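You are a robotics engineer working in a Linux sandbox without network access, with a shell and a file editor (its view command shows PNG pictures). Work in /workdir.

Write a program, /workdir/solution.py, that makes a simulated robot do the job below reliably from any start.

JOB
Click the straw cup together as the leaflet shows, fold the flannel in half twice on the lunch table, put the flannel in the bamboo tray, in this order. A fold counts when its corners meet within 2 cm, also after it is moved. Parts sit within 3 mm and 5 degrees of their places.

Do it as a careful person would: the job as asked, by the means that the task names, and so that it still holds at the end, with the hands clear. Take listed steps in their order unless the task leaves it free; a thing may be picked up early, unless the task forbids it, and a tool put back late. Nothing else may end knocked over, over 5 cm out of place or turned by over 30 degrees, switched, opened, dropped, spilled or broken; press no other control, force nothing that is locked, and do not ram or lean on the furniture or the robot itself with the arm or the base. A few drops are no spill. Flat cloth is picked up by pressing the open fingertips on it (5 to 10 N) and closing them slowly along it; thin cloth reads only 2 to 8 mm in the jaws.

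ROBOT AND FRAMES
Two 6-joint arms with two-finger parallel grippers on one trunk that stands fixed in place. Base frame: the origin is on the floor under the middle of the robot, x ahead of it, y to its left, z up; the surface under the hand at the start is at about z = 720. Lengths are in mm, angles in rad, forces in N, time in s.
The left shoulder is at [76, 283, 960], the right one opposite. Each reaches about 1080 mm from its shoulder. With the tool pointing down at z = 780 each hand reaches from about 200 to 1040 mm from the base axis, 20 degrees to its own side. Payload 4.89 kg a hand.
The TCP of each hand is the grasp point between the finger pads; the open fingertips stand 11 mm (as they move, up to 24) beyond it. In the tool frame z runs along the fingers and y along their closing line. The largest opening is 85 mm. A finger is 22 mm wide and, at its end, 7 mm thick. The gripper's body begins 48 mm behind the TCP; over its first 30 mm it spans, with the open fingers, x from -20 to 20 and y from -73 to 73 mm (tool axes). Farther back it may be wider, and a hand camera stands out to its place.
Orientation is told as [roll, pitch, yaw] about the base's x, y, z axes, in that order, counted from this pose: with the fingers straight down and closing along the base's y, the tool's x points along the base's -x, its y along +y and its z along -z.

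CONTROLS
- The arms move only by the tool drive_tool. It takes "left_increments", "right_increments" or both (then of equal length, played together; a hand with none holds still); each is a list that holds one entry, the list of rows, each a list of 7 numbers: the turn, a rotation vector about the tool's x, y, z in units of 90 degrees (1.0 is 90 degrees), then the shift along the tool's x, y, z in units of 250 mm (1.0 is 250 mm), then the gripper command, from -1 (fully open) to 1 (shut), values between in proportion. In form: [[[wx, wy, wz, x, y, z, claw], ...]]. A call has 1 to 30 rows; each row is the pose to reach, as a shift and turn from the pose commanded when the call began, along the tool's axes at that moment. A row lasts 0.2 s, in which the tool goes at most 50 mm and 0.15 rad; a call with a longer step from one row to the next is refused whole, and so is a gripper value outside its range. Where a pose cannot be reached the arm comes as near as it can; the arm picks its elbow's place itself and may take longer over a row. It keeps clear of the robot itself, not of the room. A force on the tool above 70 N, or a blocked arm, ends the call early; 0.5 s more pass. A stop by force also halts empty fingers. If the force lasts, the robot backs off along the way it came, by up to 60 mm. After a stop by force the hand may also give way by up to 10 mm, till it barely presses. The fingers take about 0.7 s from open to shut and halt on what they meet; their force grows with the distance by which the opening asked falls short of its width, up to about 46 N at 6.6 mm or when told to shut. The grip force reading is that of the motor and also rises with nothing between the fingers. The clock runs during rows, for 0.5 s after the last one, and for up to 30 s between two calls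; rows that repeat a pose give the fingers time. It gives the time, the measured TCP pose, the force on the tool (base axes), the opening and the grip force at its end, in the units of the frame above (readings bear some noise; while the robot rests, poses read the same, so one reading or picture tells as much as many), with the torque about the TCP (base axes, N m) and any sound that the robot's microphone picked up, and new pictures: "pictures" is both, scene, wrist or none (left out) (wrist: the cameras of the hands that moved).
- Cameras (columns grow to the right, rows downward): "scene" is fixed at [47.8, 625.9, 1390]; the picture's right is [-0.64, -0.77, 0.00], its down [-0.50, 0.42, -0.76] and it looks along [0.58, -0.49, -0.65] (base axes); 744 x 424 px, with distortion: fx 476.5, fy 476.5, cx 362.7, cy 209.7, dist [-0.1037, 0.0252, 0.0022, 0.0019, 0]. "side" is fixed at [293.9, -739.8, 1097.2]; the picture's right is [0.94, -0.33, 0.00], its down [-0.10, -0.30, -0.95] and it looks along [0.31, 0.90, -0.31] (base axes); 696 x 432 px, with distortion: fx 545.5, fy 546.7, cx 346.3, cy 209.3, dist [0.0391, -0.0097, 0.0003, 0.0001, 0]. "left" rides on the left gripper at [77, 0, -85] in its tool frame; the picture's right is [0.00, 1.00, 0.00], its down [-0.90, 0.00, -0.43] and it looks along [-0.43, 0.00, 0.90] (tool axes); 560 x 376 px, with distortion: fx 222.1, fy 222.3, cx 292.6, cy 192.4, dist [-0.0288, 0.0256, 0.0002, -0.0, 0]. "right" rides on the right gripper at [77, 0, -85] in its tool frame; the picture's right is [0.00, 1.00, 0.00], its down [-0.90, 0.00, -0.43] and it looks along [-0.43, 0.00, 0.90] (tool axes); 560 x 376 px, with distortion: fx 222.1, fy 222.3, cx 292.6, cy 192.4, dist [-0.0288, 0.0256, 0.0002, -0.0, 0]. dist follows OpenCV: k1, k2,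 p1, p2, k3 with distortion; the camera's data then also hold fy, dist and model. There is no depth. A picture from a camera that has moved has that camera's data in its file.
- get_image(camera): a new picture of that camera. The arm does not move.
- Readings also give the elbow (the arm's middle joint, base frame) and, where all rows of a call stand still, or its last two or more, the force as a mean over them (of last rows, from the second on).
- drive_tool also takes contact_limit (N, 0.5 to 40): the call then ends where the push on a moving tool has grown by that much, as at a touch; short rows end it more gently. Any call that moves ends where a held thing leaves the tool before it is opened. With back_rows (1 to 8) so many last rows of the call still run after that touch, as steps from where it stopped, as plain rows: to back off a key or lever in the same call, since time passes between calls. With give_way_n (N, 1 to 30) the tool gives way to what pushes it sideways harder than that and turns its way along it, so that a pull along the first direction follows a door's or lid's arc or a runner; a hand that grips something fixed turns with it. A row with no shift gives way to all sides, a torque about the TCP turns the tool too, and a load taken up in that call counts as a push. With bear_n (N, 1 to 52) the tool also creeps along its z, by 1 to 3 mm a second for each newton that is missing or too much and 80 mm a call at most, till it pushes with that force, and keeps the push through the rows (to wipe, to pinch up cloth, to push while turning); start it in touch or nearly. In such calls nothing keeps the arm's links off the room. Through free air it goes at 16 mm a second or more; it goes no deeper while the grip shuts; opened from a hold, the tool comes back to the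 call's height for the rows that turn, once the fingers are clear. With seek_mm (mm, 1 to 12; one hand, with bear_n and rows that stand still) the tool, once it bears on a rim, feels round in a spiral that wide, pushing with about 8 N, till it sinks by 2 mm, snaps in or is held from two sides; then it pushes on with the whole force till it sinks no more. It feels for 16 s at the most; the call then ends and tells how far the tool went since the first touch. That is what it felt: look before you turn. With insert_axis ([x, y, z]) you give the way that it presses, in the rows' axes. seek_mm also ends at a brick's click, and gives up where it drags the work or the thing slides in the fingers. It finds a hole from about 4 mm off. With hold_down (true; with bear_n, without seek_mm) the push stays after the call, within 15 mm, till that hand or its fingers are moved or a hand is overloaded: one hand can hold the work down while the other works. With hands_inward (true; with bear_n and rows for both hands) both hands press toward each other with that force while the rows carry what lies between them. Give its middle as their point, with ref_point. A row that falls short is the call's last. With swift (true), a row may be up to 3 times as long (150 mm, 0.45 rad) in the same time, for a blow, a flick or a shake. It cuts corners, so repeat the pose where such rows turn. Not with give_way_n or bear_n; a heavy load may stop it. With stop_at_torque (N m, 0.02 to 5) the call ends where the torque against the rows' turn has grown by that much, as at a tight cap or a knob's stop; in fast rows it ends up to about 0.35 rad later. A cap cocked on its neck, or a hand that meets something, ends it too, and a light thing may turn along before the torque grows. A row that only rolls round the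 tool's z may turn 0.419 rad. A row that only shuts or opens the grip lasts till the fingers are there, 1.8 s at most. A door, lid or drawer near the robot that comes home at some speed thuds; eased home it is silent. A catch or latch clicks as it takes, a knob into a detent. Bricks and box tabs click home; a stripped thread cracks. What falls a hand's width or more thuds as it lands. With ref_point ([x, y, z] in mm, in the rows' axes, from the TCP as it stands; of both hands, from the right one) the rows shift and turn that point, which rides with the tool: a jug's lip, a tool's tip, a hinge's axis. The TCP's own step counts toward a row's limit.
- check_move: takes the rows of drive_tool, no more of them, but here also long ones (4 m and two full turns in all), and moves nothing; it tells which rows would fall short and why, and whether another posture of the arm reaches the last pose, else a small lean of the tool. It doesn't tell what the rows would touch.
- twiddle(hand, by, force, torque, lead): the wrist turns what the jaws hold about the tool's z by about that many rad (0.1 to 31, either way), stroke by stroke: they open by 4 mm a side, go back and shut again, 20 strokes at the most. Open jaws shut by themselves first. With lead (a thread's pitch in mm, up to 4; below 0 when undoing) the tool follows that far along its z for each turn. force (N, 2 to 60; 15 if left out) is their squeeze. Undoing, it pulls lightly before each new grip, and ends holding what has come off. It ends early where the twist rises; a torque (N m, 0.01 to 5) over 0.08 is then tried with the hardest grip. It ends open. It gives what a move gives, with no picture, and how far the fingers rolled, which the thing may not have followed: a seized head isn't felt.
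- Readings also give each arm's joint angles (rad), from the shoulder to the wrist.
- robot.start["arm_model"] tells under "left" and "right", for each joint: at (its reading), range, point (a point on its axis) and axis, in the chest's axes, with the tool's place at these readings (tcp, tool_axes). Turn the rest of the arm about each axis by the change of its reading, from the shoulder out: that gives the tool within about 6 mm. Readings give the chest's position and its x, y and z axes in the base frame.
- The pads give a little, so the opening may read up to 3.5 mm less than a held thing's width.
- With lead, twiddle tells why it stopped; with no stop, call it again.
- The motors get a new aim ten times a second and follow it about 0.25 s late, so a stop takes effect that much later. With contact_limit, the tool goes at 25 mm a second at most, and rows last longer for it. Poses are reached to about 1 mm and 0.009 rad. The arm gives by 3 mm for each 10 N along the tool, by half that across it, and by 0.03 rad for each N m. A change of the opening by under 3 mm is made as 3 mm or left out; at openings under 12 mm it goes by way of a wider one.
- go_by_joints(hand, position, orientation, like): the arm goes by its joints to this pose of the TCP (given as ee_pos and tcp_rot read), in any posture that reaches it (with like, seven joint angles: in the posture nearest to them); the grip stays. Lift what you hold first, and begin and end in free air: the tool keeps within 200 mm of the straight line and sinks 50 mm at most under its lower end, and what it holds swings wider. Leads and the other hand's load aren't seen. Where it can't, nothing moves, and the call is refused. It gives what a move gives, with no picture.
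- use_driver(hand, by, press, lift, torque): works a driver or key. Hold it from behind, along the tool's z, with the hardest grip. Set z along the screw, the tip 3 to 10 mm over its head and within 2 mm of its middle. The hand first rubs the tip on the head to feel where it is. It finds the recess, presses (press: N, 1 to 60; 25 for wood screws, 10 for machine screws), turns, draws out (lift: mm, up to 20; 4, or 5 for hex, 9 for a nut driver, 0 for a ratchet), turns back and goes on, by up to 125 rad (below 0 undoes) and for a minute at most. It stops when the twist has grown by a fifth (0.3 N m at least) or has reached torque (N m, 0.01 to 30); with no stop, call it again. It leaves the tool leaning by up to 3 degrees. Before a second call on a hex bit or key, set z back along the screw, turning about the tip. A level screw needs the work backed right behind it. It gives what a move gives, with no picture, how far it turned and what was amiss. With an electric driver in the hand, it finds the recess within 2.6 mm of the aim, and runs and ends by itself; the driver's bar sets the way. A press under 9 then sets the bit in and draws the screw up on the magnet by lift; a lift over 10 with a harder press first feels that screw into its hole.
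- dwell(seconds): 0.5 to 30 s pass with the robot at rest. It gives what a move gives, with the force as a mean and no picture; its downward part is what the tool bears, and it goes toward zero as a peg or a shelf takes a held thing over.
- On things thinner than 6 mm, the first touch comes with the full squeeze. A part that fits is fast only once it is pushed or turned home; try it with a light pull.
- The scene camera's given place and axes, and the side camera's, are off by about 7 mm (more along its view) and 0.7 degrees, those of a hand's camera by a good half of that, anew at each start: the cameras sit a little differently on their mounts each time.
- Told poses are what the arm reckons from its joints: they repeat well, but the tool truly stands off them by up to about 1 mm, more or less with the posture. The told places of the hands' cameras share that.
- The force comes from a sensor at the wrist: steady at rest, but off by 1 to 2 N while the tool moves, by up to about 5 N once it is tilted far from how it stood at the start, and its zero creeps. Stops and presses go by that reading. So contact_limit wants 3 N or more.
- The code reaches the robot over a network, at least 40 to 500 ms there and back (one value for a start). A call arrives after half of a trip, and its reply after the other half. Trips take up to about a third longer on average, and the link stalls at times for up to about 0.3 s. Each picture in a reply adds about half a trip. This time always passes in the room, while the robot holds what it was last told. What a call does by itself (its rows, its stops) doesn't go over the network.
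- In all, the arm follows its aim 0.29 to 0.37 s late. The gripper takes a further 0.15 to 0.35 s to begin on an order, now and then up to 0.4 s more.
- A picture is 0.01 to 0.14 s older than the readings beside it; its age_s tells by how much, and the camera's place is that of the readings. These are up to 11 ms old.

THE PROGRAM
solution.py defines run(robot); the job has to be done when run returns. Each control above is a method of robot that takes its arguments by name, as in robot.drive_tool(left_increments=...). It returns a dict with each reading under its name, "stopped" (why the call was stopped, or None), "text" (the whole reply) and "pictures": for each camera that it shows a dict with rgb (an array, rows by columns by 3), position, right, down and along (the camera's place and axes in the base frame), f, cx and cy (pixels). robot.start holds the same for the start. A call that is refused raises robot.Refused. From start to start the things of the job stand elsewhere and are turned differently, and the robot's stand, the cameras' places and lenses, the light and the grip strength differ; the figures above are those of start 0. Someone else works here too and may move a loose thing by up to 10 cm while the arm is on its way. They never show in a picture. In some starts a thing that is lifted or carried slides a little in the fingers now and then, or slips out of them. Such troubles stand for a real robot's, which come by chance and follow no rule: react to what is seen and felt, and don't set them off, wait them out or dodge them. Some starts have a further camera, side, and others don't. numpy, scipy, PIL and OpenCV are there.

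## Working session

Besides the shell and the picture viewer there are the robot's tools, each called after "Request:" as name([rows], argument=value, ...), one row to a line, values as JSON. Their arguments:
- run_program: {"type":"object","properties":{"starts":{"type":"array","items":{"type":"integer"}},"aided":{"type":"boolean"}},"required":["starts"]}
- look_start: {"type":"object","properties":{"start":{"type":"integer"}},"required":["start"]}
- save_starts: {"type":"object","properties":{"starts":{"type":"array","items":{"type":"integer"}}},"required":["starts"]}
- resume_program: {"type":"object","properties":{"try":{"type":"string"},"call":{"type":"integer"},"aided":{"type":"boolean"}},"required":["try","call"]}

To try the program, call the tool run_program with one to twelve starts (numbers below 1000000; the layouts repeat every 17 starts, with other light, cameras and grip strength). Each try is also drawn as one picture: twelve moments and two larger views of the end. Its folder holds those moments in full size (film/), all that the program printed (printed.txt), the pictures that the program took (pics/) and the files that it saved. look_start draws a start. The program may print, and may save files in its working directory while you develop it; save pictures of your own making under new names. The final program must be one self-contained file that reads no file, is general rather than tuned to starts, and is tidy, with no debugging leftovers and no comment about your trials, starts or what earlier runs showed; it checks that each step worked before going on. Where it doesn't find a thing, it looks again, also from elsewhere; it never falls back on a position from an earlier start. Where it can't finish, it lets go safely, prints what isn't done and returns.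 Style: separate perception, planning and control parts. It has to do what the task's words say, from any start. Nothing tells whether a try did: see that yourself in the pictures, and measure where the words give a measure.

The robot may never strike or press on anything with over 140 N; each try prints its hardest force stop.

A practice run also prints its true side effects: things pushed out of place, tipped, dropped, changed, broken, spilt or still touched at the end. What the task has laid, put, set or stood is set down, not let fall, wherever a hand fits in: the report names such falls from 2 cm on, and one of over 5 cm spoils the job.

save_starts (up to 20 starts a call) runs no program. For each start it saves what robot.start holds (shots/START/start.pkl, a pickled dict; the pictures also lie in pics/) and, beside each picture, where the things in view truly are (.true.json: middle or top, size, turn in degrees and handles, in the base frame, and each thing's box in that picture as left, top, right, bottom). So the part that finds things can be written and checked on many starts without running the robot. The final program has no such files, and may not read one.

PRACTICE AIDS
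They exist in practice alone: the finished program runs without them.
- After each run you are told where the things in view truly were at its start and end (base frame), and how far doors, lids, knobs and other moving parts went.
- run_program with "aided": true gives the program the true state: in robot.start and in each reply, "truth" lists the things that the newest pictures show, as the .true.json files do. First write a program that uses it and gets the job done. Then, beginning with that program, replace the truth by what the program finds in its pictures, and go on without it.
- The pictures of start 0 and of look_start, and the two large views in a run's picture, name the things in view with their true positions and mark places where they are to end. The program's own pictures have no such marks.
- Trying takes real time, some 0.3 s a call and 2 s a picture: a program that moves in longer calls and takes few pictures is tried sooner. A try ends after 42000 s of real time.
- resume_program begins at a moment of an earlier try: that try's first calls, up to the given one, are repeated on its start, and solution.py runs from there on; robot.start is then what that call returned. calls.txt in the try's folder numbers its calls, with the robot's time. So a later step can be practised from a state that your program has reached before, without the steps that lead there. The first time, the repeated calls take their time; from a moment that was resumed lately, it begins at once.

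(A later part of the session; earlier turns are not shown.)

View /tmp/s642.png

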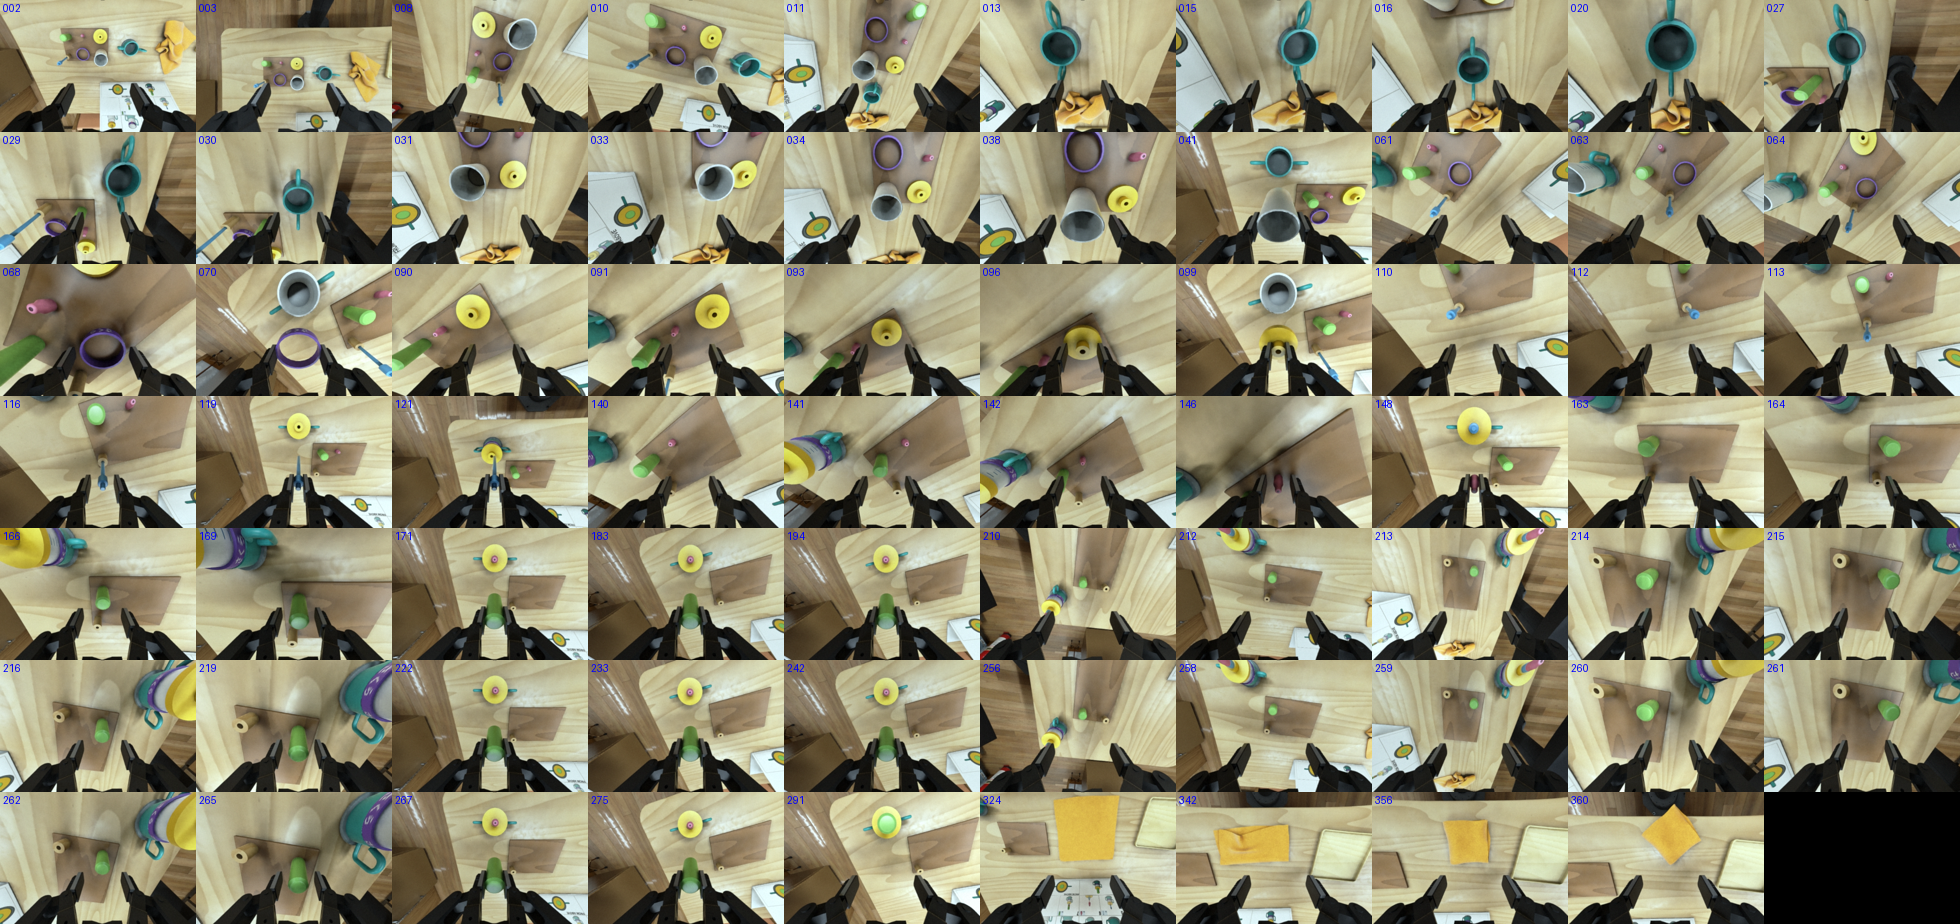

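View /tmp/s638.png

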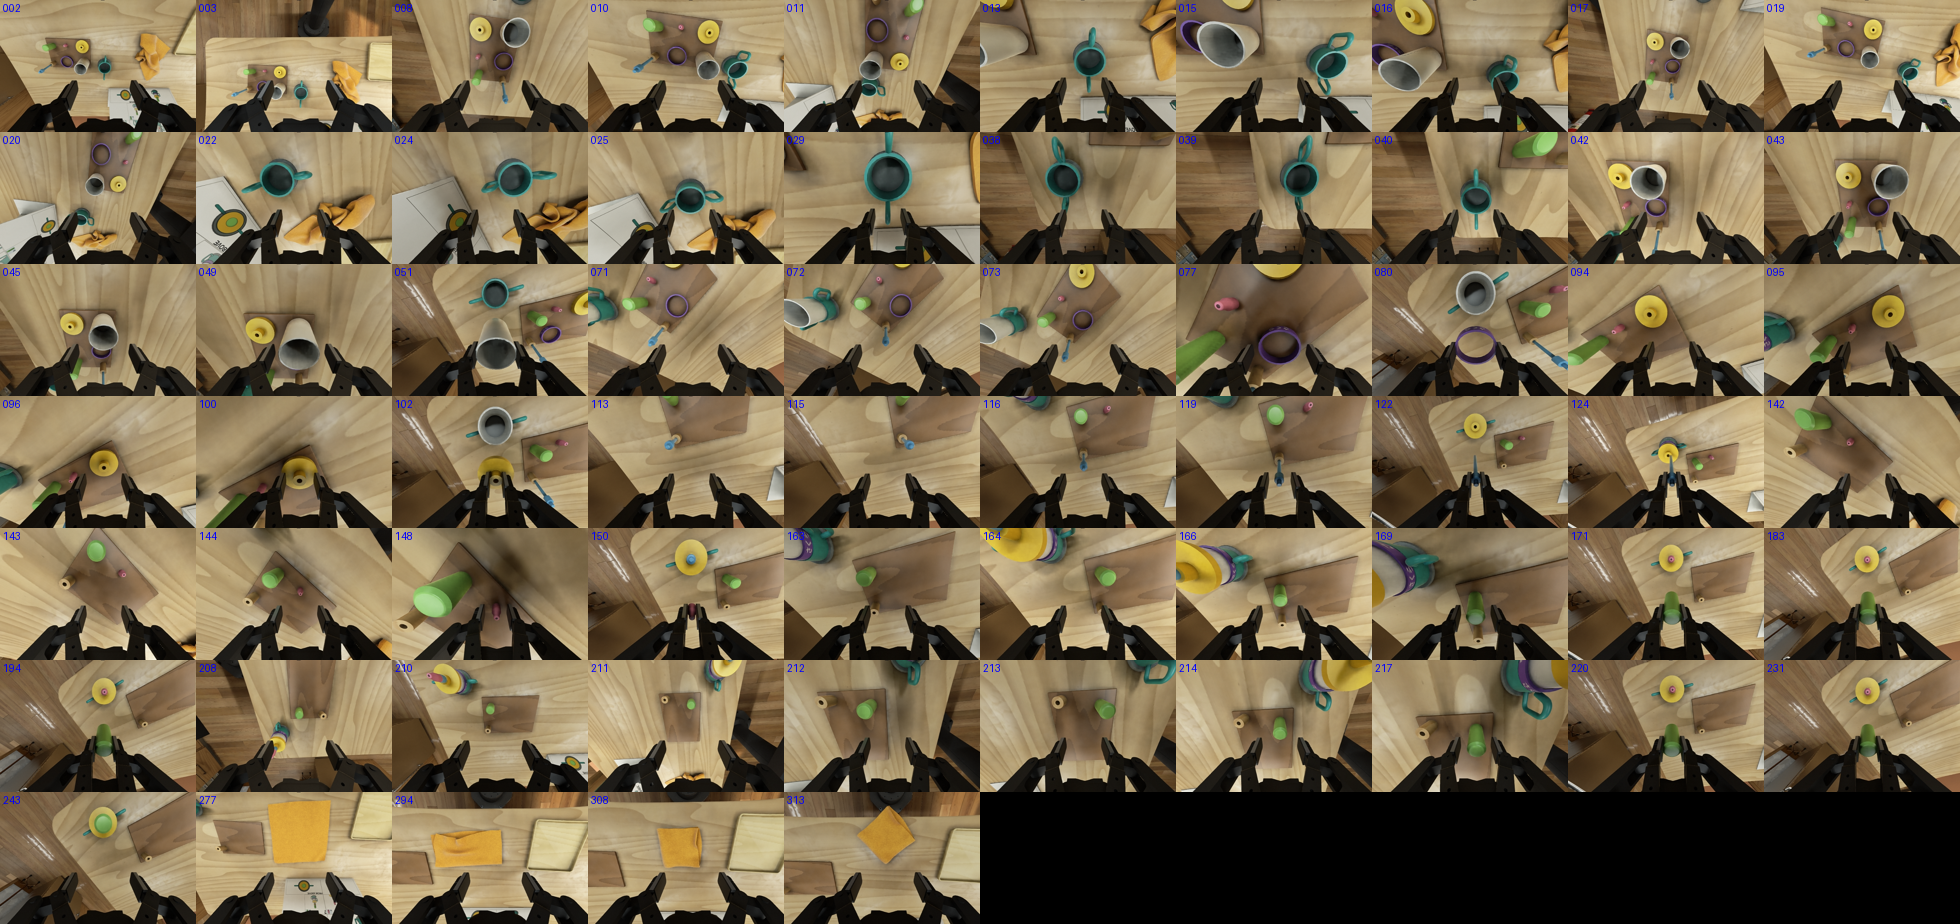

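```bash
cd /workdir; for f in runs/06[0-6]_*/log.txt runs/05[6-9]_*/log.txt; do [ -f $f ] || continue; n=$(grep -c ">> lower_into_cup cover" $f); [ $n -gt 0 ] && echo -n "$(dirname $f | sed 's/runs.//'):$n "; done; echo; n=$(grep -n ">> add cover" runs/066_start514/log.txt | head -1 | cut -d: -f1); sed -n "$n,\$p" runs/066_start514/log.txt | cut -c1-170 | head -60
```

```text
065_start626:1 065_start631:3 065_start635:1 066_start514:2 066_start516:2 056_start615:1 056_start616:1 
>> add cover
>> pick_up cover
>> reach_for cover
>> look_closely cover
   373.9 r n10 [609.0, -379.6, 116.6] > [608.2, -379.8, 116.0] y90 l0 F[-0.3, -0.3, -0.2] g59.9/0.2 wrist  
   375.9 r n6 [693.0, -379.6, 116.6] > [692.5, -379.8, 115.7] y90 l0 F[-0.7, 0.0, -0.7] g59.9/0.0 wrist  
   377.8 r n6 [651.0, -424.6, 116.6] > [650.7, -424.7, 115.9] y90 l0 F[-0.2, 0.1, -0.5] g59.9/0.1 wrist  
<< search cover cover mid [650.7, -425.3, 41.8] ax [-0.003, -0.004, 1.0] ERR [0.7, -0.3, -0.2] tilt 0/0
<< look_closely  cover mid [650.7, -425.4, 42.0] ax [0.0, 0.0, 1.0] ERR [0.7, -0.4, 0.0] tilt 0/0
   380.4 r n3 [650.7, -425.4, 116.6] > [649.6, -426.0, 116.1] y90 l0 F[-0.3, -0.4, -0.4] g52.2/0.1  
   383.1 r n10 [650.7, -425.4, 71.3] > [650.2, -425.8, 70.6] y90 l0 F[-0.6, -0.2, -0.3] g52.2/0.1 6  
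   384.4 r n3 [650.7, -425.4, 71.3] > [650.2, -425.8, 70.7] y90 l0 F[-0.7, -0.3, -0.2] g52.2/0.0 wrist  
   AGREE 0.92 cover mid [650.3, -425.4, 42.0] ax [0.003, -0.008, 1.0] ERR [0.3, -0.4, 0.0] tilt 1/0
<< reach_for  (cover mid [650.7, -425.4, 42.0] ax [0.0, 0.0, 1.0] ERR [0.7, -0.4, 0.0] tilt 0/0, Way([650.7, -425.4, 71.3] yaw 90 lean 0))
   386.1 r n2 [650.7, -425.4, 71.3] > [650.2, -425.8, 70.8] y90 l0 F[-0.6, -0.1, -0.3] g28.9/29.1  
<< pick_up  (cover mid [-0.6, 0.0, 28.8] ax [0.007, 0.0, -1.0], Way([650.7, -425.4, 71.3] yaw 90 lean 0))
>> bring_over_cup cover mid [-0.6, 0.0, 28.8] ax [0.007, 0.0, -1.0]
>> sight_cup lid . 62.79
   391.4 r n23 [623.9, -537.2, 241.8] > [623.9, -537.0, 241.0] y-15 l1 F[-0.1, 0.2, -0.9] g28.9/29.2 wrist  
<< sight_cup  .
   SEEN lid mid [550.6, -518.3, 103.0] ax [0.0, 0.0, 1.0] ERR [0.6, 0.7, 0.0] tilt 0/0
<< bring_over_cup  cover mid [-1.3, 0.4, 29.0] ax [0.025, -0.005, -1.0]
   HELD cover mid [624.8, -537.1, 211.9] ax [-0.013, 0.005, 1.0] ERR [0.8, 0.9, -0.1] tilt 1/1
>> lower_into_cup cover mid [-1.3, 0.4, 29.0] ax [0.025, -0.005, -1.0]
   393.3 r n5 [550.1, -518.4, 240.1] > [550.2, -518.2, 239.3] y-15 l2 F[0.2, -0.5, -0.6] g28.9/28.5  
   396.4 r n12 [550.1, -518.4, 184.1] > [550.1, -518.2, 184.0] y-15 l2 F[-0.1, 0.0, 0.0] g28.9/28.4 5  
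>> tap_for_hole 180.06 5.60
   397.7 r n3 [550.1, -518.4, 184.1] > [550.1, -518.3, 184.1] y-15 l2 F[-0.2, 0.0, -0.1] g28.9/28.4  
   399.4 r n10 [550.1, -518.4, 170.5] > [549.9, -518.5, 180.3] y-15 l2 F[-0.4, -0.2, 0.8] g28.9/28.8 3.5 stopped in row 6 (right hand): the force on the tool changed by a
   400.7 r n3 [551.9, -518.4, 184.1] > [551.8, -519.0, 184.0] y-15 l2 F[-0.6, -0.2, -0.9] g28.9/28.6  
   402.3 r n10 [551.9, -518.4, 170.5] > [551.8, -519.2, 180.0] y-15 l2 F[-0.8, 0.0, 0.4] g28.9/29.3 3.5 stopped in row 5 (right hand): the force on the tool changed by as
   403.6 r n3 [551.0, -516.8, 184.1] > [551.2, -515.8, 183.8] y-15 l2 F[-0.1, -0.4, -0.3] g28.9/28.6  
   405.4 r n10 [551.0, -516.8, 170.5] > [551.4, -516.2, 180.1] y-15 l2 F[-0.6, -0.3, 0.7] g28.9/28.9 3.5 stopped in row 6 (right hand): the force on the tool changed by a
   406.7 r n3 [549.2, -516.8, 184.1] > [549.3, -516.5, 183.8] y-15 l2 F[0.0, -0.5, -0.6] g28.9/29.0  
   408.5 r n10 [549.2, -516.8, 170.5] > [548.7, -516.9, 180.2] y-15 l2 F[-0.1, 0.0, 0.3] g28.9/28.8 3.5 stopped in row 6 (right hand): the force on the tool changed by as
   409.8 r n3 [548.3, -518.4, 184.1] > [548.0, -519.1, 183.8] y-15 l2 F[-0.5, -0.1, -0.9] g28.9/29.1  
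   411.6 r n10 [548.3, -518.4, 170.5] > [548.6, -519.4, 180.1] y-15 l2 F[-0.4, -0.2, 0.8] g28.9/28.7 3.5 stopped in row 6 (right hand): the force on the tool changed by a
   412.9 r n3 [549.2, -520.0, 184.1] > [548.5, -519.1, 184.5] y-15 l2 F[0.0, -0.4, -0.8] g28.9/29.3  
   414.5 r n10 [549.2, -520.0, 170.5] > [548.8, -519.7, 180.1] y-15 l2 F[-0.4, -0.2, 0.6] g28.9/28.8 3.5 stopped in row 5 (right hand): the force on the tool changed by a
   415.8 r n3 [551.0, -520.0, 184.1] > [551.0, -520.4, 183.9] y-15 l2 F[-0.6, -0.3, -0.6] g28.9/29.2  
   417.5 r n10 [551.0, -520.0, 170.5] > [551.3, -520.3, 180.1] y-15 l2 F[-0.3, 0.1, 1.2] g28.9/28.3 3.5 stopped in row 6 (right hand): the force on the tool changed by as
   418.8 r n3 [553.7, -518.4, 184.1] > [553.8, -518.1, 184.0] y-15 l2 F[-0.4, -0.6, -1.2] g28.9/29.0  
   420.4 r n10 [553.7, -518.4, 170.5] > [553.7, -518.0, 179.7] y-15 l2 F[-0.4, -0.4, 0.3] g28.9/29.0 3.5 stopped in row 5 (right hand): the force on the tool changed by a
   421.7 r n3 [553.2, -516.6, 184.1] > [553.1, -517.2, 183.8] y-15 l2 F[-0.7, -0.2, -0.4] g28.9/28.5  
   423.6 r n10 [553.2, -516.6, 170.5] > [553.3, -517.4, 179.7] y-15 l2 F[-0.4, -0.5, 0.6] g28.9/28.7 3.5 stopped in row 6 (right hand): the force on the tool changed by a
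   424.9 r n3 [551.9, -515.3, 184.1] > [551.8, -514.8, 183.8] y-15 l2 F[0.1, -0.3, -0.7] g28.9/28.6  
   426.7 r n10 [551.9, -515.3, 170.5] > [551.8, -514.9, 180.0] y-15 l2 F[-0.4, -0.3, 0.4] g28.9/28.7 3.5 stopped in row 6 (right hand): the force on the tool changed by a
   428.0 r n3 [550.1, -514.8, 184.1] > [549.7, -515.6, 183.7] y-15 l2 F[0.1, -0.2, -0.8] g28.9/28.7  
   429.8 r n10 [550.1, -514.8, 170.5] > [550.3, -515.8, 180.0] y-15 l2 F[0.0, -0.2, 0.6] g28.9/28.8 3.5 stopped in row 6 (right hand): the force on the tool changed by as
   431.1 r n3 [548.3, -515.3, 184.1] > [547.8, -515.1, 183.7] y-15 l2 F[0.1, -0.5, -0.3] g28.9/28.4  
   432.9 r n10 [548.3, -515.3, 170.5] > [548.0, -515.4, 180.2] y-15 l2 F[-0.5, -0.1, 0.7] g28.9/28.8 3.5 stopped in row 6 (right hand): the force on the tool changed by a
   434.2 r n3 [547.0, -516.6, 184.1] > [547.0, -516.3, 183.8] y-15 l2 F[-0.5, -0.3, -1.0] g28.9/28.5  
   436.0 r n10 [547.0, -516.6, 170.5] > [547.2, -516.5, 180.1] y-15 l2 F[0.0, 0.2, -0.1] g28.9/28.7 3.5 stopped in row 6 (right hand): the force on the tool changed by as
   437.2 r n3 [546.5, -518.4, 184.1] > [546.2, -518.4, 183.8] y-15 l2 F[-0.1, 0.2, -0.5] g28.9/29.0  
   439.0 r n10 [546.5, -518.4, 170.5] > [546.6, -518.4, 180.1] y-15 l2 F[-0.2, 0.0, 0.4] g28.9/28.8 3.5 stopped in row 6 (right hand): the force on the tool changed by as
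   440.3 r n3 [547.0, -520.2, 184.1] > [546.3, -520.7, 183.6] y-15 l2 F[-0.1, 0.0, -0.5] g28.9/28.9  
   442.1 r n10 [547.0, -520.2, 170.5] > [546.9, -520.7, 180.2] y-15 l2 F[-0.5, -0.1, 0.6] g28.9/29.4 3.5 stopped in row 6 (right hand): the force on the tool changed by a
   443.4 r n3 [548.3, -521.5, 184.1] > [548.0, -521.2, 184.1] y-15 l2 F[-0.6, 0.3, -1.0] g28.9/28.5  
   445.2 r n10 [548.3, -521.5, 170.5] > [548.4, -521.3, 180.0] y-15 l2 F[-0.7, -0.2, 0.4] g28.9/28.7 3.5 stopped in row 6 (right hand): the force on the tool changed by a
   446.5 r n3 [550.1, -522.0, 184.1] > [549.5, -522.1, 183.7] y-15 l2 F[-0.5, 0.3, -0.8] g28.9/28.7  
```

```bash
cd /workdir && for b in 055 064 068; do for d in runs/${b}_*; do echo -n "$(basename $d | sed 's/.*start//'):$(wc -l < $d/calls.txt) "; done; echo; done; sed -n 150,200p runs/068_start642/calls.txt | awk '{printf "%s:%s ", $1, $2}'; echo; grep -n "def fit_in_hand" -A22 src/c_parts.py; grep -n "def fitting_attitudes" -A22 src/e_plan.py
```

```text
612:229 613:272 614:226 615:265 616:249 617:235 618:247 619:317 620:242 621:250 622:231 623:243 
624:245 625:231 626:243 627:259 628:229 629:288 630:252 631:275 632:291 633:238 634:268 635:438 
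636:286 637:267 638:279 639:250 640:220 641:261 642:323 643:243 644:221 645:241 646:270 647:241 
150:344.2 151:347.4 152:348.7 153:349.9 154:351.1 155:352.5 156:369.9 157:370.9 158:372.1 159:374.5 160:376.5 161:379.7 162:380.9 163:382.1 164:383.3 165:384.8 166:402.2 167:403.2 168:404.4 169:406.8 170:413.6 171:417.7 172:419.5 173:421.5 174:425.3 175:429.4 176:433.5 177:438.1 178:440.1 179:442.2 180:445.0 181:447.6 182:449.1 183:451.0 184:456.2 185:458.2 186:461.4 187:462.6 188:463.8 189:465.0 190:466.5 191:483.9 192:484.9 193:486.1 194:488.5 195:490.5 196:493.7 197:494.9 198:496.3 199:513.7 200:514.7 
270:def fit_in_hand(held, view):
271-    """Where the fingers really hold a part, which may have slid down in them; both are given in the tool frame."""
272-    kind, expected = held.kind, held.carried(view.tcp, view.tool_axes)
273-    held_at = {'axes': view.tool_axes, 'pivot': kind.grip_at + 5, 'lowest': 0}
274-    doubt = ((1, .7, 2), (1.5, 1, 0)) if kind is STRAW else ((1.5, .2, 2), (.3, 2.5, 0))
275-    reaches = (8, 4, 2, 1.2) if kind is STRAW else (4, 2, 1.2)
276-    slid = [replace(expected, foot=expected.point(-slide)) for slide in (0, 4, 8, 12)]
277-    bodies = [fit([Guess(start, *doubt, **held_at)], [view], reaches)[0] for start in slid]
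278-    start, body = max(zip(slid, bodies), key=lambda pair: sharpness(pair[1], view, 0) + .1 * (pair[0] is slid[0]))
279-    if kind is LINER:       # its pale edges tell no more surely than the grip where it is
280-        body = Body(kind, (body.foot + start.foot) / 2, unit(body.axis + start.axis))
281-    if kind is STRAW:
282-        tip = replace(body, kind=replace(STRAW, section=((0, 0), (4, 0), (4, 12), (0, 12))))
283-        tip, = fit([Guess(tip, (0, 0, 0), (1, 4, 0), **held_at)], [view], (10, 4, 2, 1.2))
284-        body = replace(tip, kind=STRAW)
285-    return body.seen_from(view.tcp, view.tool_axes)
286-
287-
288-def handle_points(holder, angle):
289-    """Points along both handles, for handles that point at this angle."""
290-    radii, heights = np.transpose(HANDLE_LOOP)
291-    return np.vstack([holder.foot + np.outer(radii, sign * towards(angle)) + np.outer(heights, Z) for sign in (1, -1)])
292-
207:def fitting_attitudes(scene, held, base):
208-    """Tool axes that hold the part upright over the cup, the best first."""
209-    cup, kind = scene.cup, held.kind
210-    azimuth, obstacles = heading(cup - base), scene.obstacles(kind)
211-    axis = pointing_down(0) @ held.axis
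212-    upright = turn(np.cross(axis, Z), angle_between(axis, Z)) @ pointing_down(0)
213-
214-    def merit(axes):
215-        place = at(cup, kind.seat) - axes @ held.foot
216-        room = min(clearance(scene, obstacles, place, axes, gap) for gap in (kind.grip_width, kind.opening))
217-        wrist_inward = -axes[:, 2] @ towards(azimuth + 180)
218-        return min(room, 12) - 6 * abs(wrist_inward) - .02 * abs(attitude(axes, azimuth)[1] - azimuth)
219-
220-    options = [turn(Z, yaw) @ upright for yaw in range(0, 360, 15)]
221-    return sorted((a for a in options if abs(attitude(a, azimuth)[1] - azimuth) < 150), key=merit, reverse=True)
222-
223-
224-def assembly_spot(scene):
225-    """A free place near the table's edge, to the right of the board, where the cup is out of the way."""
226-    obstacles = scene.obstacles(HOLDER)
227-    right_end = scene.board.corners[:, 1].min()
228-    spots = [np.array([scene.edge + ahead, right_end - aside, 0]) for ahead in (100, 85) for aside in (60, 90, 120, 30)]
229-    return max(spots, key=lambda spot: min(np.linalg.norm((obstacles - spot)[:, :2], axis=1).min(), 105))
```

```bash
cd /workdir && n=$(grep -n ">> add cover" runs/065_start631/log.txt | head -1 | cut -d: -f1); sed -n "$n,\$p" runs/065_start631/log.txt | cut -c1-260 | sed -n 15,95p; for s in 514 516; do echo "=== $s"; n=$(grep -n ">> lower_into_cup cover" runs/066_start$s/log.txt | sed -n 2p | cut -d: -f1); sed -n "$((n-4)),$((n+26))p" runs/066_start$s/log.txt | cut -c1-130; done; echo; grep -A3 "SEEN lid" runs/066_start516/log.txt | grep -v "^ *[0-9]" | cut -c1-130 | tail -12
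```

```text
   1043.8 r n2 [499.5, -375.0, 71.3] > [499.8, -374.9, 71.2] y75 l0 F[0.0, 0.0, 0.9] g27.9/44.8  
<< pick_up  (cover mid [0.1, 0.0, 29.2] ax [0.0, 0.0, -1.0], Way([499.5, -375.0, 71.3] yaw 75 lean 0))
>> bring_over_cup cover mid [0.1, 0.0, 29.2] ax [0.0, 0.0, -1.0]
>> sight_cup lid . 63.20
   1048.6 r n19 [473.7, -466.1, 242.2] > [474.0, -465.5, 242.1] y-0 l0 F[0.2, 0.5, -0.1] g27.9/44.8 wrist  
<< sight_cup  .
   SEEN lid mid [396.8, -465.0, 103.0] ax [0.0, 0.0, 1.0] ERR [-0.2, 1.0, 0.0] tilt 0/0
<< bring_over_cup  cover mid [0.4, 0.2, 29.4] ax [0.0, -0.003, -1.0]
   HELD cover mid [473.6, -465.4, 212.7] ax [-0.0, -0.001, 1.0] ERR [0.6, -0.4, -0.3] tilt 0/0
>> lower_into_cup cover mid [0.4, 0.2, 29.4] ax [0.0, -0.003, -1.0]
   1051.0 r n5 [397.2, -465.1, 240.4] > [397.3, -465.2, 239.9] y-0 l0 F[0.4, 0.3, 0.2] g27.9/44.1  
   1054.5 r n12 [397.2, -465.1, 184.4] > [397.5, -465.4, 184.4] y-0 l0 F[-0.1, -0.2, 0.5] g27.9/44.8 5  
   1056.0 r n2 [397.0, -464.9, 184.4] > [397.5, -465.4, 184.6] y-0 l0 F[0.0, 0.0, 0.4] g27.9/44.9  
   1057.5 r n2 [396.9, -464.6, 184.4] > [397.5, -465.3, 184.6] y0 l0 F[0.1, 0.1, 0.4] g27.9/44.8  
   1059.2 r n8 [396.9, -464.6, 152.4] > [397.8, -465.3, 180.5] y-0 l0 F[-0.3, 0.4, 1.9] g27.9/44.7 9 stopped in row 4 (right hand): the force on the tool changed by as much as  
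>> feel_for_hole
   1076.9 r n3 [397.8, -465.3, 180.5] > [397.7, -465.6, 180.4] y-0 l0 F[-0.4, 1.3, 8.3] g27.9/44.7 12 4 [-0.003999989333341866, 0.0019999826666989334, 0.9999900000273332]  the right tool went since the first touch: [-0.2, -0.8, 0.1]
   1078.2 r n1 [397.8, -465.3, 183.0] > [396.7, -466.0, 180.8] y0 l1 F[0.2, 0.6, 1.8] g27.9/45.1  
<< lower_into_cup  False
   1079.7 r n2 [396.7, -466.0, 205.8] > [396.8, -466.2, 205.0] y0 l0 F[0.0, 0.1, -0.4] g27.9/45.2  
>> bring_over_cup cover mid [0.4, 0.2, 29.4] ax [0.0, -0.003, -1.0]
>> sight_cup lid . 63.35
   1082.4 r n8 [473.7, -465.3, 242.4] > [474.4, -464.8, 241.9] y0 l0 F[-0.4, -0.2, 0.0] g27.9/44.5 wrist  
<< sight_cup  .
   SEEN lid mid [397.3, -465.8, 103.0] ax [0.0, 0.0, 1.0] ERR [-0.7, 1.2, 0.0] tilt 0/0
<< bring_over_cup  cover mid [0.3, 0.4, 29.8] ax [-0.002, -0.008, -1.0]
   HELD cover mid [474.1, -464.4, 212.1] ax [0.002, -0.008, 1.0] ERR [1.1, 0.6, -0.9] tilt 0/0
>> lower_into_cup cover mid [0.3, 0.4, 29.8] ax [-0.002, -0.008, -1.0]
   1084.9 r n5 [397.5, -466.0, 240.8] > [397.9, -466.3, 240.4] y-0 l0 F[0.2, -0.3, 0.2] g27.9/44.8  
   1088.4 r n12 [397.5, -466.0, 184.8] > [397.9, -465.6, 183.9] y-0 l0 F[0.0, 0.3, 0.6] g27.9/44.2 5  
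   1089.9 r n2 [397.3, -467.0, 184.8] > [398.3, -466.6, 184.0] y-0 l0 F[0.0, 0.3, 0.3] g27.9/44.7  
   1091.4 r n2 [396.6, -466.9, 184.8] > [397.3, -467.2, 184.1] y-0 l0 F[0.2, -0.2, 0.4] g27.9/44.7  
   1092.9 r n2 [397.0, -466.1, 184.8] > [397.8, -465.6, 184.0] y-0 l0 F[0.3, -0.3, 0.3] g27.9/45.0  
   1094.6 r n8 [397.0, -466.1, 152.8] > [397.9, -465.9, 180.2] y0 l0 F[0.1, 0.4, 1.7] g27.9/44.5 9 stopped in row 4 (right hand): the force on the tool changed by as much as  
>> feel_for_hole
   1112.4 r n3 [397.9, -465.9, 180.2] > [398.0, -467.5, 180.2] y0 l0 F[-0.3, 1.2, 8.4] g27.9/44.7 12 4 [-0.0019999986666669337, -4.235164736271502e-22, 0.9999980000006667]  the right tool went since the first touch: [-0.1, -1.3, 0.1]
   1113.8 r n1 [397.9, -465.9, 182.7] > [397.9, -466.3, 180.2] y0 l0 F[0.4, 0.5, 3.2] g27.9/44.4  
<< lower_into_cup  False
   1115.3 r n2 [397.9, -466.3, 205.2] > [397.3, -467.1, 205.1] y0 l0 F[0.0, 0.0, -0.3] g27.9/45.1  
>> bring_over_cup cover mid [0.3, 0.4, 29.8] ax [-0.002, -0.008, -1.0]
>> sight_cup lid . 63.79
   1118.2 r n9 [463.8, -505.0, 242.8] > [463.0, -506.1, 242.0] y-30 l1 F[-0.3, 0.0, 0.1] g27.9/44.9 wrist  
<< sight_cup  .
   SEEN lid mid [397.4, -465.9, 103.0] ax [0.0, 0.0, 1.0] ERR [-0.6, 1.1, 0.0] tilt 0/0
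<< bring_over_cup  cover mid [-0.4, 0.7, 31.6] ax [-0.003, -0.011, -1.0]
   HELD cover mid [463.4, -505.9, 210.4] ax [0.006, -0.003, 1.0] ERR [1.4, 0.1, -2.6] tilt 0/1
>> lower_into_cup cover mid [-0.4, 0.7, 31.6] ax [-0.003, -0.011, -1.0]
   1120.5 r n5 [396.9, -465.9, 242.6] > [396.5, -466.7, 242.1] y-30 l1 F[0.3, 0.0, 0.6] g27.9/44.9  
   1124.1 r n12 [396.9, -465.9, 186.6] > [396.6, -466.9, 186.2] y-30 l1 F[0.1, -0.2, 0.4] g27.9/44.5 5  
   1125.6 r n2 [397.6, -465.2, 186.6] > [396.9, -466.0, 186.2] y-30 l1 F[0.1, -0.2, 0.6] g27.9/44.8  
   1127.1 r n2 [397.9, -465.4, 186.6] > [396.8, -466.0, 186.2] y-30 l1 F[-0.2, -0.2, 0.4] g27.9/45.1  
   1128.6 r n2 [398.4, -465.5, 186.6] > [397.9, -466.2, 186.2] y-30 l1 F[-0.5, 0.1, 0.5] g27.9/44.7  
   1131.1 r n8 [398.4, -465.5, 154.6] > [398.2, -466.3, 165.5] y-30 l1 F[-0.4, 0.1, 1.7] g27.9/44.6 9 stopped in row 8 (right hand): the force on the tool changed by as much as  
   1132.6 r n3 [398.2, -466.3, 154.6] > [397.7, -466.5, 165.4] y-30 l0 F[0.2, 0.0, 1.7] g27.9/44.6 9 stopped in row 3 (right hand): the force on the tool changed by as much as  
<< lower_into_cup  True
>> press 52.00 0.10 .
   1134.5 r n4 [397.7, -466.5, 158.1] > [398.7, -466.3, 165.1] y-30 l1 F[-0.9, 0.0, 18.7] g27.9/44.4  
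   1136.4 r n4 [397.7, -466.5, 151.2] > [399.3, -466.8, 163.6] y-30 l1 F[-2.2, 0.9, 35.1] g27.5/44.5  heard: snap
   1137.7 r n1 [397.7, -466.5, 161.7] > [398.7, -466.5, 164.3] y-30 l1 F[1.6, -1.4, 5.2] g27.5/44.4  
   1139.0 r n1 [397.7, -466.5, 163.2] > [398.4, -467.0, 164.3] y-30 l1 F[1.9, -0.5, 3.2] g27.5/44.8  
   1140.8 r n2 [397.7, -466.5, 163.2] > [397.5, -466.2, 162.8] y-30 l1 F[0.2, 0.2, 0.5] g52.4/0.1  
   1142.8 r n4 [397.9, -466.2, 206.2] > [397.4, -465.3, 206.2] y-30 l1 F[0.4, -0.2, -0.1] g52.8/0.1  
   1144.6 r n1 [397.9, -466.2, 206.2] > [397.5, -465.4, 206.1] y-30 l1 F[0.3, 0.0, 0.0] g85.1/0.0  
>> sight_cup cover . 24
   1147.1 r n7 [464.1, -504.4, 211.0] > [464.1, -504.3, 211.2] y-30 l0 F[-0.4, 0.4, 0.6] g85.1/0.1 wrist  
<< sight_cup  .
   SEEN cover mid [397.4, -465.3, 135.0] ax [0.0, 0.0, 1.0] ERR [0.4, 0.7, 0.0] tilt 0/0
   TRUE holder [398.0, -467.0, 36.0] -90.0 0 [0.0, 72.0]
   TRUE liner [397.0, -466.0, 53.0] 4.0 0 [8.0, 98.0]
   TRUE band [398.0, -467.0, 53.0] -57.0 0 [46.0, 60.0]
   TRUE lid [397.0, -466.0, 103.0] -61.0 0 [89.0, 117.0]
   TRUE straw [397.0, -466.0, 79.0] -55.0 0 [17.0, 141.0]
   TRUE mouthpiece [397.0, -467.0, 146.0] -165.0 1 [131.0, 162.0]
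   TRUE cover [397.0, -466.0, 135.0] 166.0 0 [101.0, 169.0]
REAL 1880
=== 514
<< sight_cup  .
   SEEN lid mid [550.8, -518.3, 103.0] ax [0.0, 0.0, 1.0] ERR [0.8, 0.7, 0.0] tilt 0/0
<< bring_over_cup  cover mid [-1.1, 0.7, 29.0] ax [0.021, -0.009, -1.0]
   HELD cover mid [615.6, -555.8, 212.1] ax [0.007, -0.002, 1.0] ERR [0.6, 0.2, 0.1] tilt 0/1
>> lower_into_cup cover mid [-1.1, 0.7, 29.0] ax [0.021, -0.009, -1.0]
   459.4 r n5 [550.1, -518.4, 240.0] > [550.0, -518.3, 239.7] y-30 l1 F[-0.5, -0.6, -0.7] g28.9/28.9  
   462.6 r n12 [550.1, -518.4, 184.0] > [550.1, -518.0, 183.7] y-30 l1 F[-0.8, -0.5, -0.2] g28.9/28.8 5  
   463.6 r n2 [550.2, -518.9, 184.0] > [550.2, -519.1, 183.7] y-30 l1 F[-0.6, 0.0, -0.3] g28.9/29.2  
   464.7 r n2 [550.2, -518.3, 184.0] > [550.2, -518.3, 183.6] y-30 l1 F[-0.4, 0.0, -0.1] g28.9/28.4  
>> tap_for_hole 180.01 5.60
   466.0 r n3 [550.2, -518.3, 184.0] > [550.2, -518.3, 183.6] y-30 l1 F[-0.8, -0.3, 0.0] g28.9/29.1  
   468.7 r n10 [550.2, -518.3, 170.4] > [550.5, -518.1, 170.4] y-30 l1 F[-0.4, -0.3, -0.4] g28.9/28.9 3.5  
   470.1 r n5 [550.2, -518.3, 152.0] > [550.6, -518.2, 165.3] y-30 l1 F[-0.3, -0.2, 2.0] g28.9/28.7 9 stopped in row 4 (right hand
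<< lower_into_cup  True
>> press 52.00 -0.70 .
   471.6 r n4 [550.6, -518.2, 158.3] > [551.4, -518.6, 164.7] y-30 l1 F[-2.0, 0.5, 16.6] g28.9/28.9  
   473.1 r n4 [550.6, -518.2, 151.0] > [551.2, -518.9, 160.0] y-30 l1 F[-2.2, 0.8, 23.2] g28.9/29.3  heard: snap
   474.0 r n1 [550.6, -518.2, 158.2] > [550.7, -518.4, 160.2] y-30 l1 F[0.6, -0.8, 4.9] g28.9/29.4  
   474.9 r n1 [550.6, -518.2, 159.9] > [551.0, -518.4, 160.3] y-30 l1 F[0.1, -0.5, 2.6] g28.9/28.9  
   476.4 r n2 [550.6, -518.2, 159.9] > [549.9, -518.6, 159.0] y-30 l1 F[-0.7, -0.1, -0.3] g52.2/0.0  
   477.9 r n4 [551.7, -518.4, 202.9] > [551.2, -518.6, 202.3] y-30 l1 F[-0.3, -0.2, -1.0] g52.2/0.1  
   479.4 r n1 [551.7, -518.4, 202.9] > [551.2, -518.6, 202.2] y-30 l1 F[-0.4, 0.0, -0.8] g84.7/0.1  
>> sight_cup cover . 24
   481.5 r n7 [617.4, -556.9, 211.0] > [617.1, -556.9, 210.7] y-30 l0 F[-0.9, 0.0, -0.8] g84.7/0.1 wrist  
<< sight_cup  .
   SEEN cover mid [550.9, -518.1, 135.0] ax [0.0, 0.0, 1.0] ERR [0.9, 0.9, 0.0] tilt 0/0
   TRUE holder [549.0, -519.0, 36.0] 88.0 0 [0.0, 72.0]
   TRUE liner [550.0, -519.0, 53.0] -179.0 0 [8.0, 98.0]
   TRUE band [550.0, -519.0, 53.0] 129.0 0 [46.0, 60.0]
   TRUE lid [550.0, -519.0, 103.0] -83.0 0 [89.0, 117.0]
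   TRUE straw [550.0, -519.0, 79.0] -98.0 0 [17.0, 141.0]
=== 516
<< sight_cup  .
   SEEN lid mid [547.4, -430.2, 103.0] ax [0.0, 0.0, 1.0] ERR [0.4, 1.8, 0.0] tilt 0/0
<< bring_over_cup  cover mid [-0.7, 0.2, 28.6] ax [0.014, -0.001, -1.0]
   HELD cover mid [622.3, -430.4, 213.4] ax [0.012, -0.001, 1.0] ERR [-0.7, 0.6, 1.4] tilt 1/2
>> lower_into_cup cover mid [-0.7, 0.2, 28.6] ax [0.014, -0.001, -1.0]
   517.7 r n5 [547.1, -430.4, 239.6] > [547.3, -430.9, 239.7] y-0 l1 F[-0.5, 0.8, -0.4] g28.7/43.1  
   521.2 r n12 [547.1, -430.4, 183.6] > [547.2, -430.4, 183.8] y-0 l1 F[-0.2, 0.6, 0.2] g28.7/43.2 5  
>> tap_for_hole 179.64 5.60
   523.0 r n3 [547.1, -430.4, 183.6] > [547.3, -430.5, 183.8] y-0 l1 F[-0.2, 0.5, 0.0] g28.7/42.6  
   525.0 r n10 [547.1, -430.4, 170.0] > [547.6, -430.6, 181.0] y0 l1 F[-0.2, 0.1, 0.9] g28.7/43.1 3.5 stopped in row 5 (right hand
   526.8 r n3 [548.9, -430.4, 183.6] > [548.1, -430.0, 183.7] y0 l1 F[-0.4, 0.3, 0.0] g28.7/42.9  
   528.8 r n10 [548.9, -430.4, 170.0] > [548.6, -430.1, 181.0] y0 l1 F[-0.7, 0.5, 0.9] g28.7/43.4 3.5 stopped in row 5 (right hand
   530.5 r n3 [548.0, -428.8, 183.6] > [547.8, -429.5, 183.0] y0 l1 F[-0.8, 0.3, 0.1] g28.7/43.1  
   532.6 r n10 [548.0, -428.8, 170.0] > [548.0, -429.4, 181.1] y0 l1 F[-0.7, 0.0, 0.5] g28.7/42.8 3.5 stopped in row 5 (right hand
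   534.4 r n3 [546.2, -428.8, 183.6] > [545.6, -428.4, 183.0] y0 l1 F[-0.5, 0.0, -0.6] g28.7/42.7  
   536.5 r n10 [546.2, -428.8, 170.0] > [545.9, -428.4, 181.3] y0 l1 F[-0.2, 0.4, -0.1] g28.7/43.0 3.5 stopped in row 5 (right han
   538.3 r n3 [545.3, -430.4, 183.6] > [544.9, -430.7, 183.1] y0 l1 F[-0.4, 0.8, -0.2] g28.7/42.6  
   540.2 r n10 [545.3, -430.4, 170.0] > [545.3, -430.8, 181.0] y0 l1 F[0.0, 0.5, 0.3] g28.7/42.7 3.5 stopped in row 5 (right hand)
   541.9 r n3 [546.2, -432.0, 183.6] > [546.3, -431.3, 183.9] y0 l1 F[-0.7, 0.1, -0.2] g28.7/42.7  
   543.9 r n10 [546.2, -432.0, 170.0] > [546.6, -431.3, 180.9] y0 l1 F[-0.5, 0.7, 0.7] g28.7/43.1 3.5 stopped in row 5 (right hand
   545.9 r n3 [548.0, -432.0, 183.6] > [547.5, -432.2, 183.6] y0 l1 F[-0.2, 0.3, -0.8] g28.7/42.2  
   549.0 r n10 [548.0, -432.0, 170.0] > [547.4, -432.3, 170.0] y0 l1 F[-0.4, 0.1, 0.2] g28.7/41.9 3.5  
   550.9 r n5 [548.0, -432.0, 151.6] > [548.1, -432.3, 166.2] y0 l1 F[-0.7, 0.5, 1.8] g28.7/43.1 9 stopped in row 4 (right hand): 
<< lower_into_cup  True
>> press 52.00 0.20 .
   553.0 r n4 [548.1, -432.3, 158.9] > [548.5, -432.7, 165.7] y0 l1 F[-1.2, 0.8, 16.4] g28.7/42.6  
   555.0 r n4 [548.1, -432.3, 151.3] > [548.8, -432.3, 162.5] y0 l1 F[-3.1, 0.6, 28.5] g28.7/42.7  heard: snap
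   556.3 r n1 [548.1, -432.3, 159.8] > [548.3, -432.1, 162.6] y0 l1 F[0.2, 0.2, 7.0] g28.7/42.6  
   557.6 r n1 [548.1, -432.3, 161.8] > [547.9, -432.6, 162.8] y0 l1 F[0.0, 0.8, 4.6] g28.7/42.7  
   559.1 r n1 [548.1, -432.3, 163.1] > [548.1, -432.6, 163.0] y0 l1 F[0.6, 0.9, 0.6] g28.7/43.0  
   561.5 r n2 [548.1, -432.3, 163.1] > [547.7, -432.1, 163.0] y0 l1 F[0.0, 0.6, -0.4] g52.5/0.1  

   HELD straw mid [624.8, -428.5, 195.8] ax [-0.004, -0.007, 1.0] ERR [0.8, 0.5, -0.2] tilt 0/0
>> lower_into_cup straw mid [-0.6, 0.7, 63.4] ax [0.006, -0.004, -1.0]
--
   SEEN lid mid [547.4, -430.6, 103.0] ax [0.0, 0.0, 1.0] ERR [0.4, 1.4, 0.0] tilt 0/0
<< bring_over_cup  cover mid [-0.7, 0.1, 29.7] ax [0.023, -0.001, -1.0]
   HELD cover mid [625.1, -431.1, 213.4] ax [-0.023, 0.004, 1.0] ERR [0.1, -0.1, 0.4] tilt 1/0
>> lower_into_cup cover mid [-0.7, 0.1, 29.7] ax [0.023, -0.001, -1.0]
--
   SEEN lid mid [547.4, -430.2, 103.0] ax [0.0, 0.0, 1.0] ERR [0.4, 1.8, 0.0] tilt 0/0
<< bring_over_cup  cover mid [-0.7, 0.2, 28.6] ax [0.014, -0.001, -1.0]
   HELD cover mid [622.3, -430.4, 213.4] ax [0.012, -0.001, 1.0] ERR [-0.7, 0.6, 1.4] tilt 1/2
>> lower_into_cup cover mid [-0.7, 0.2, 28.6] ax [0.014, -0.001, -1.0]
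```

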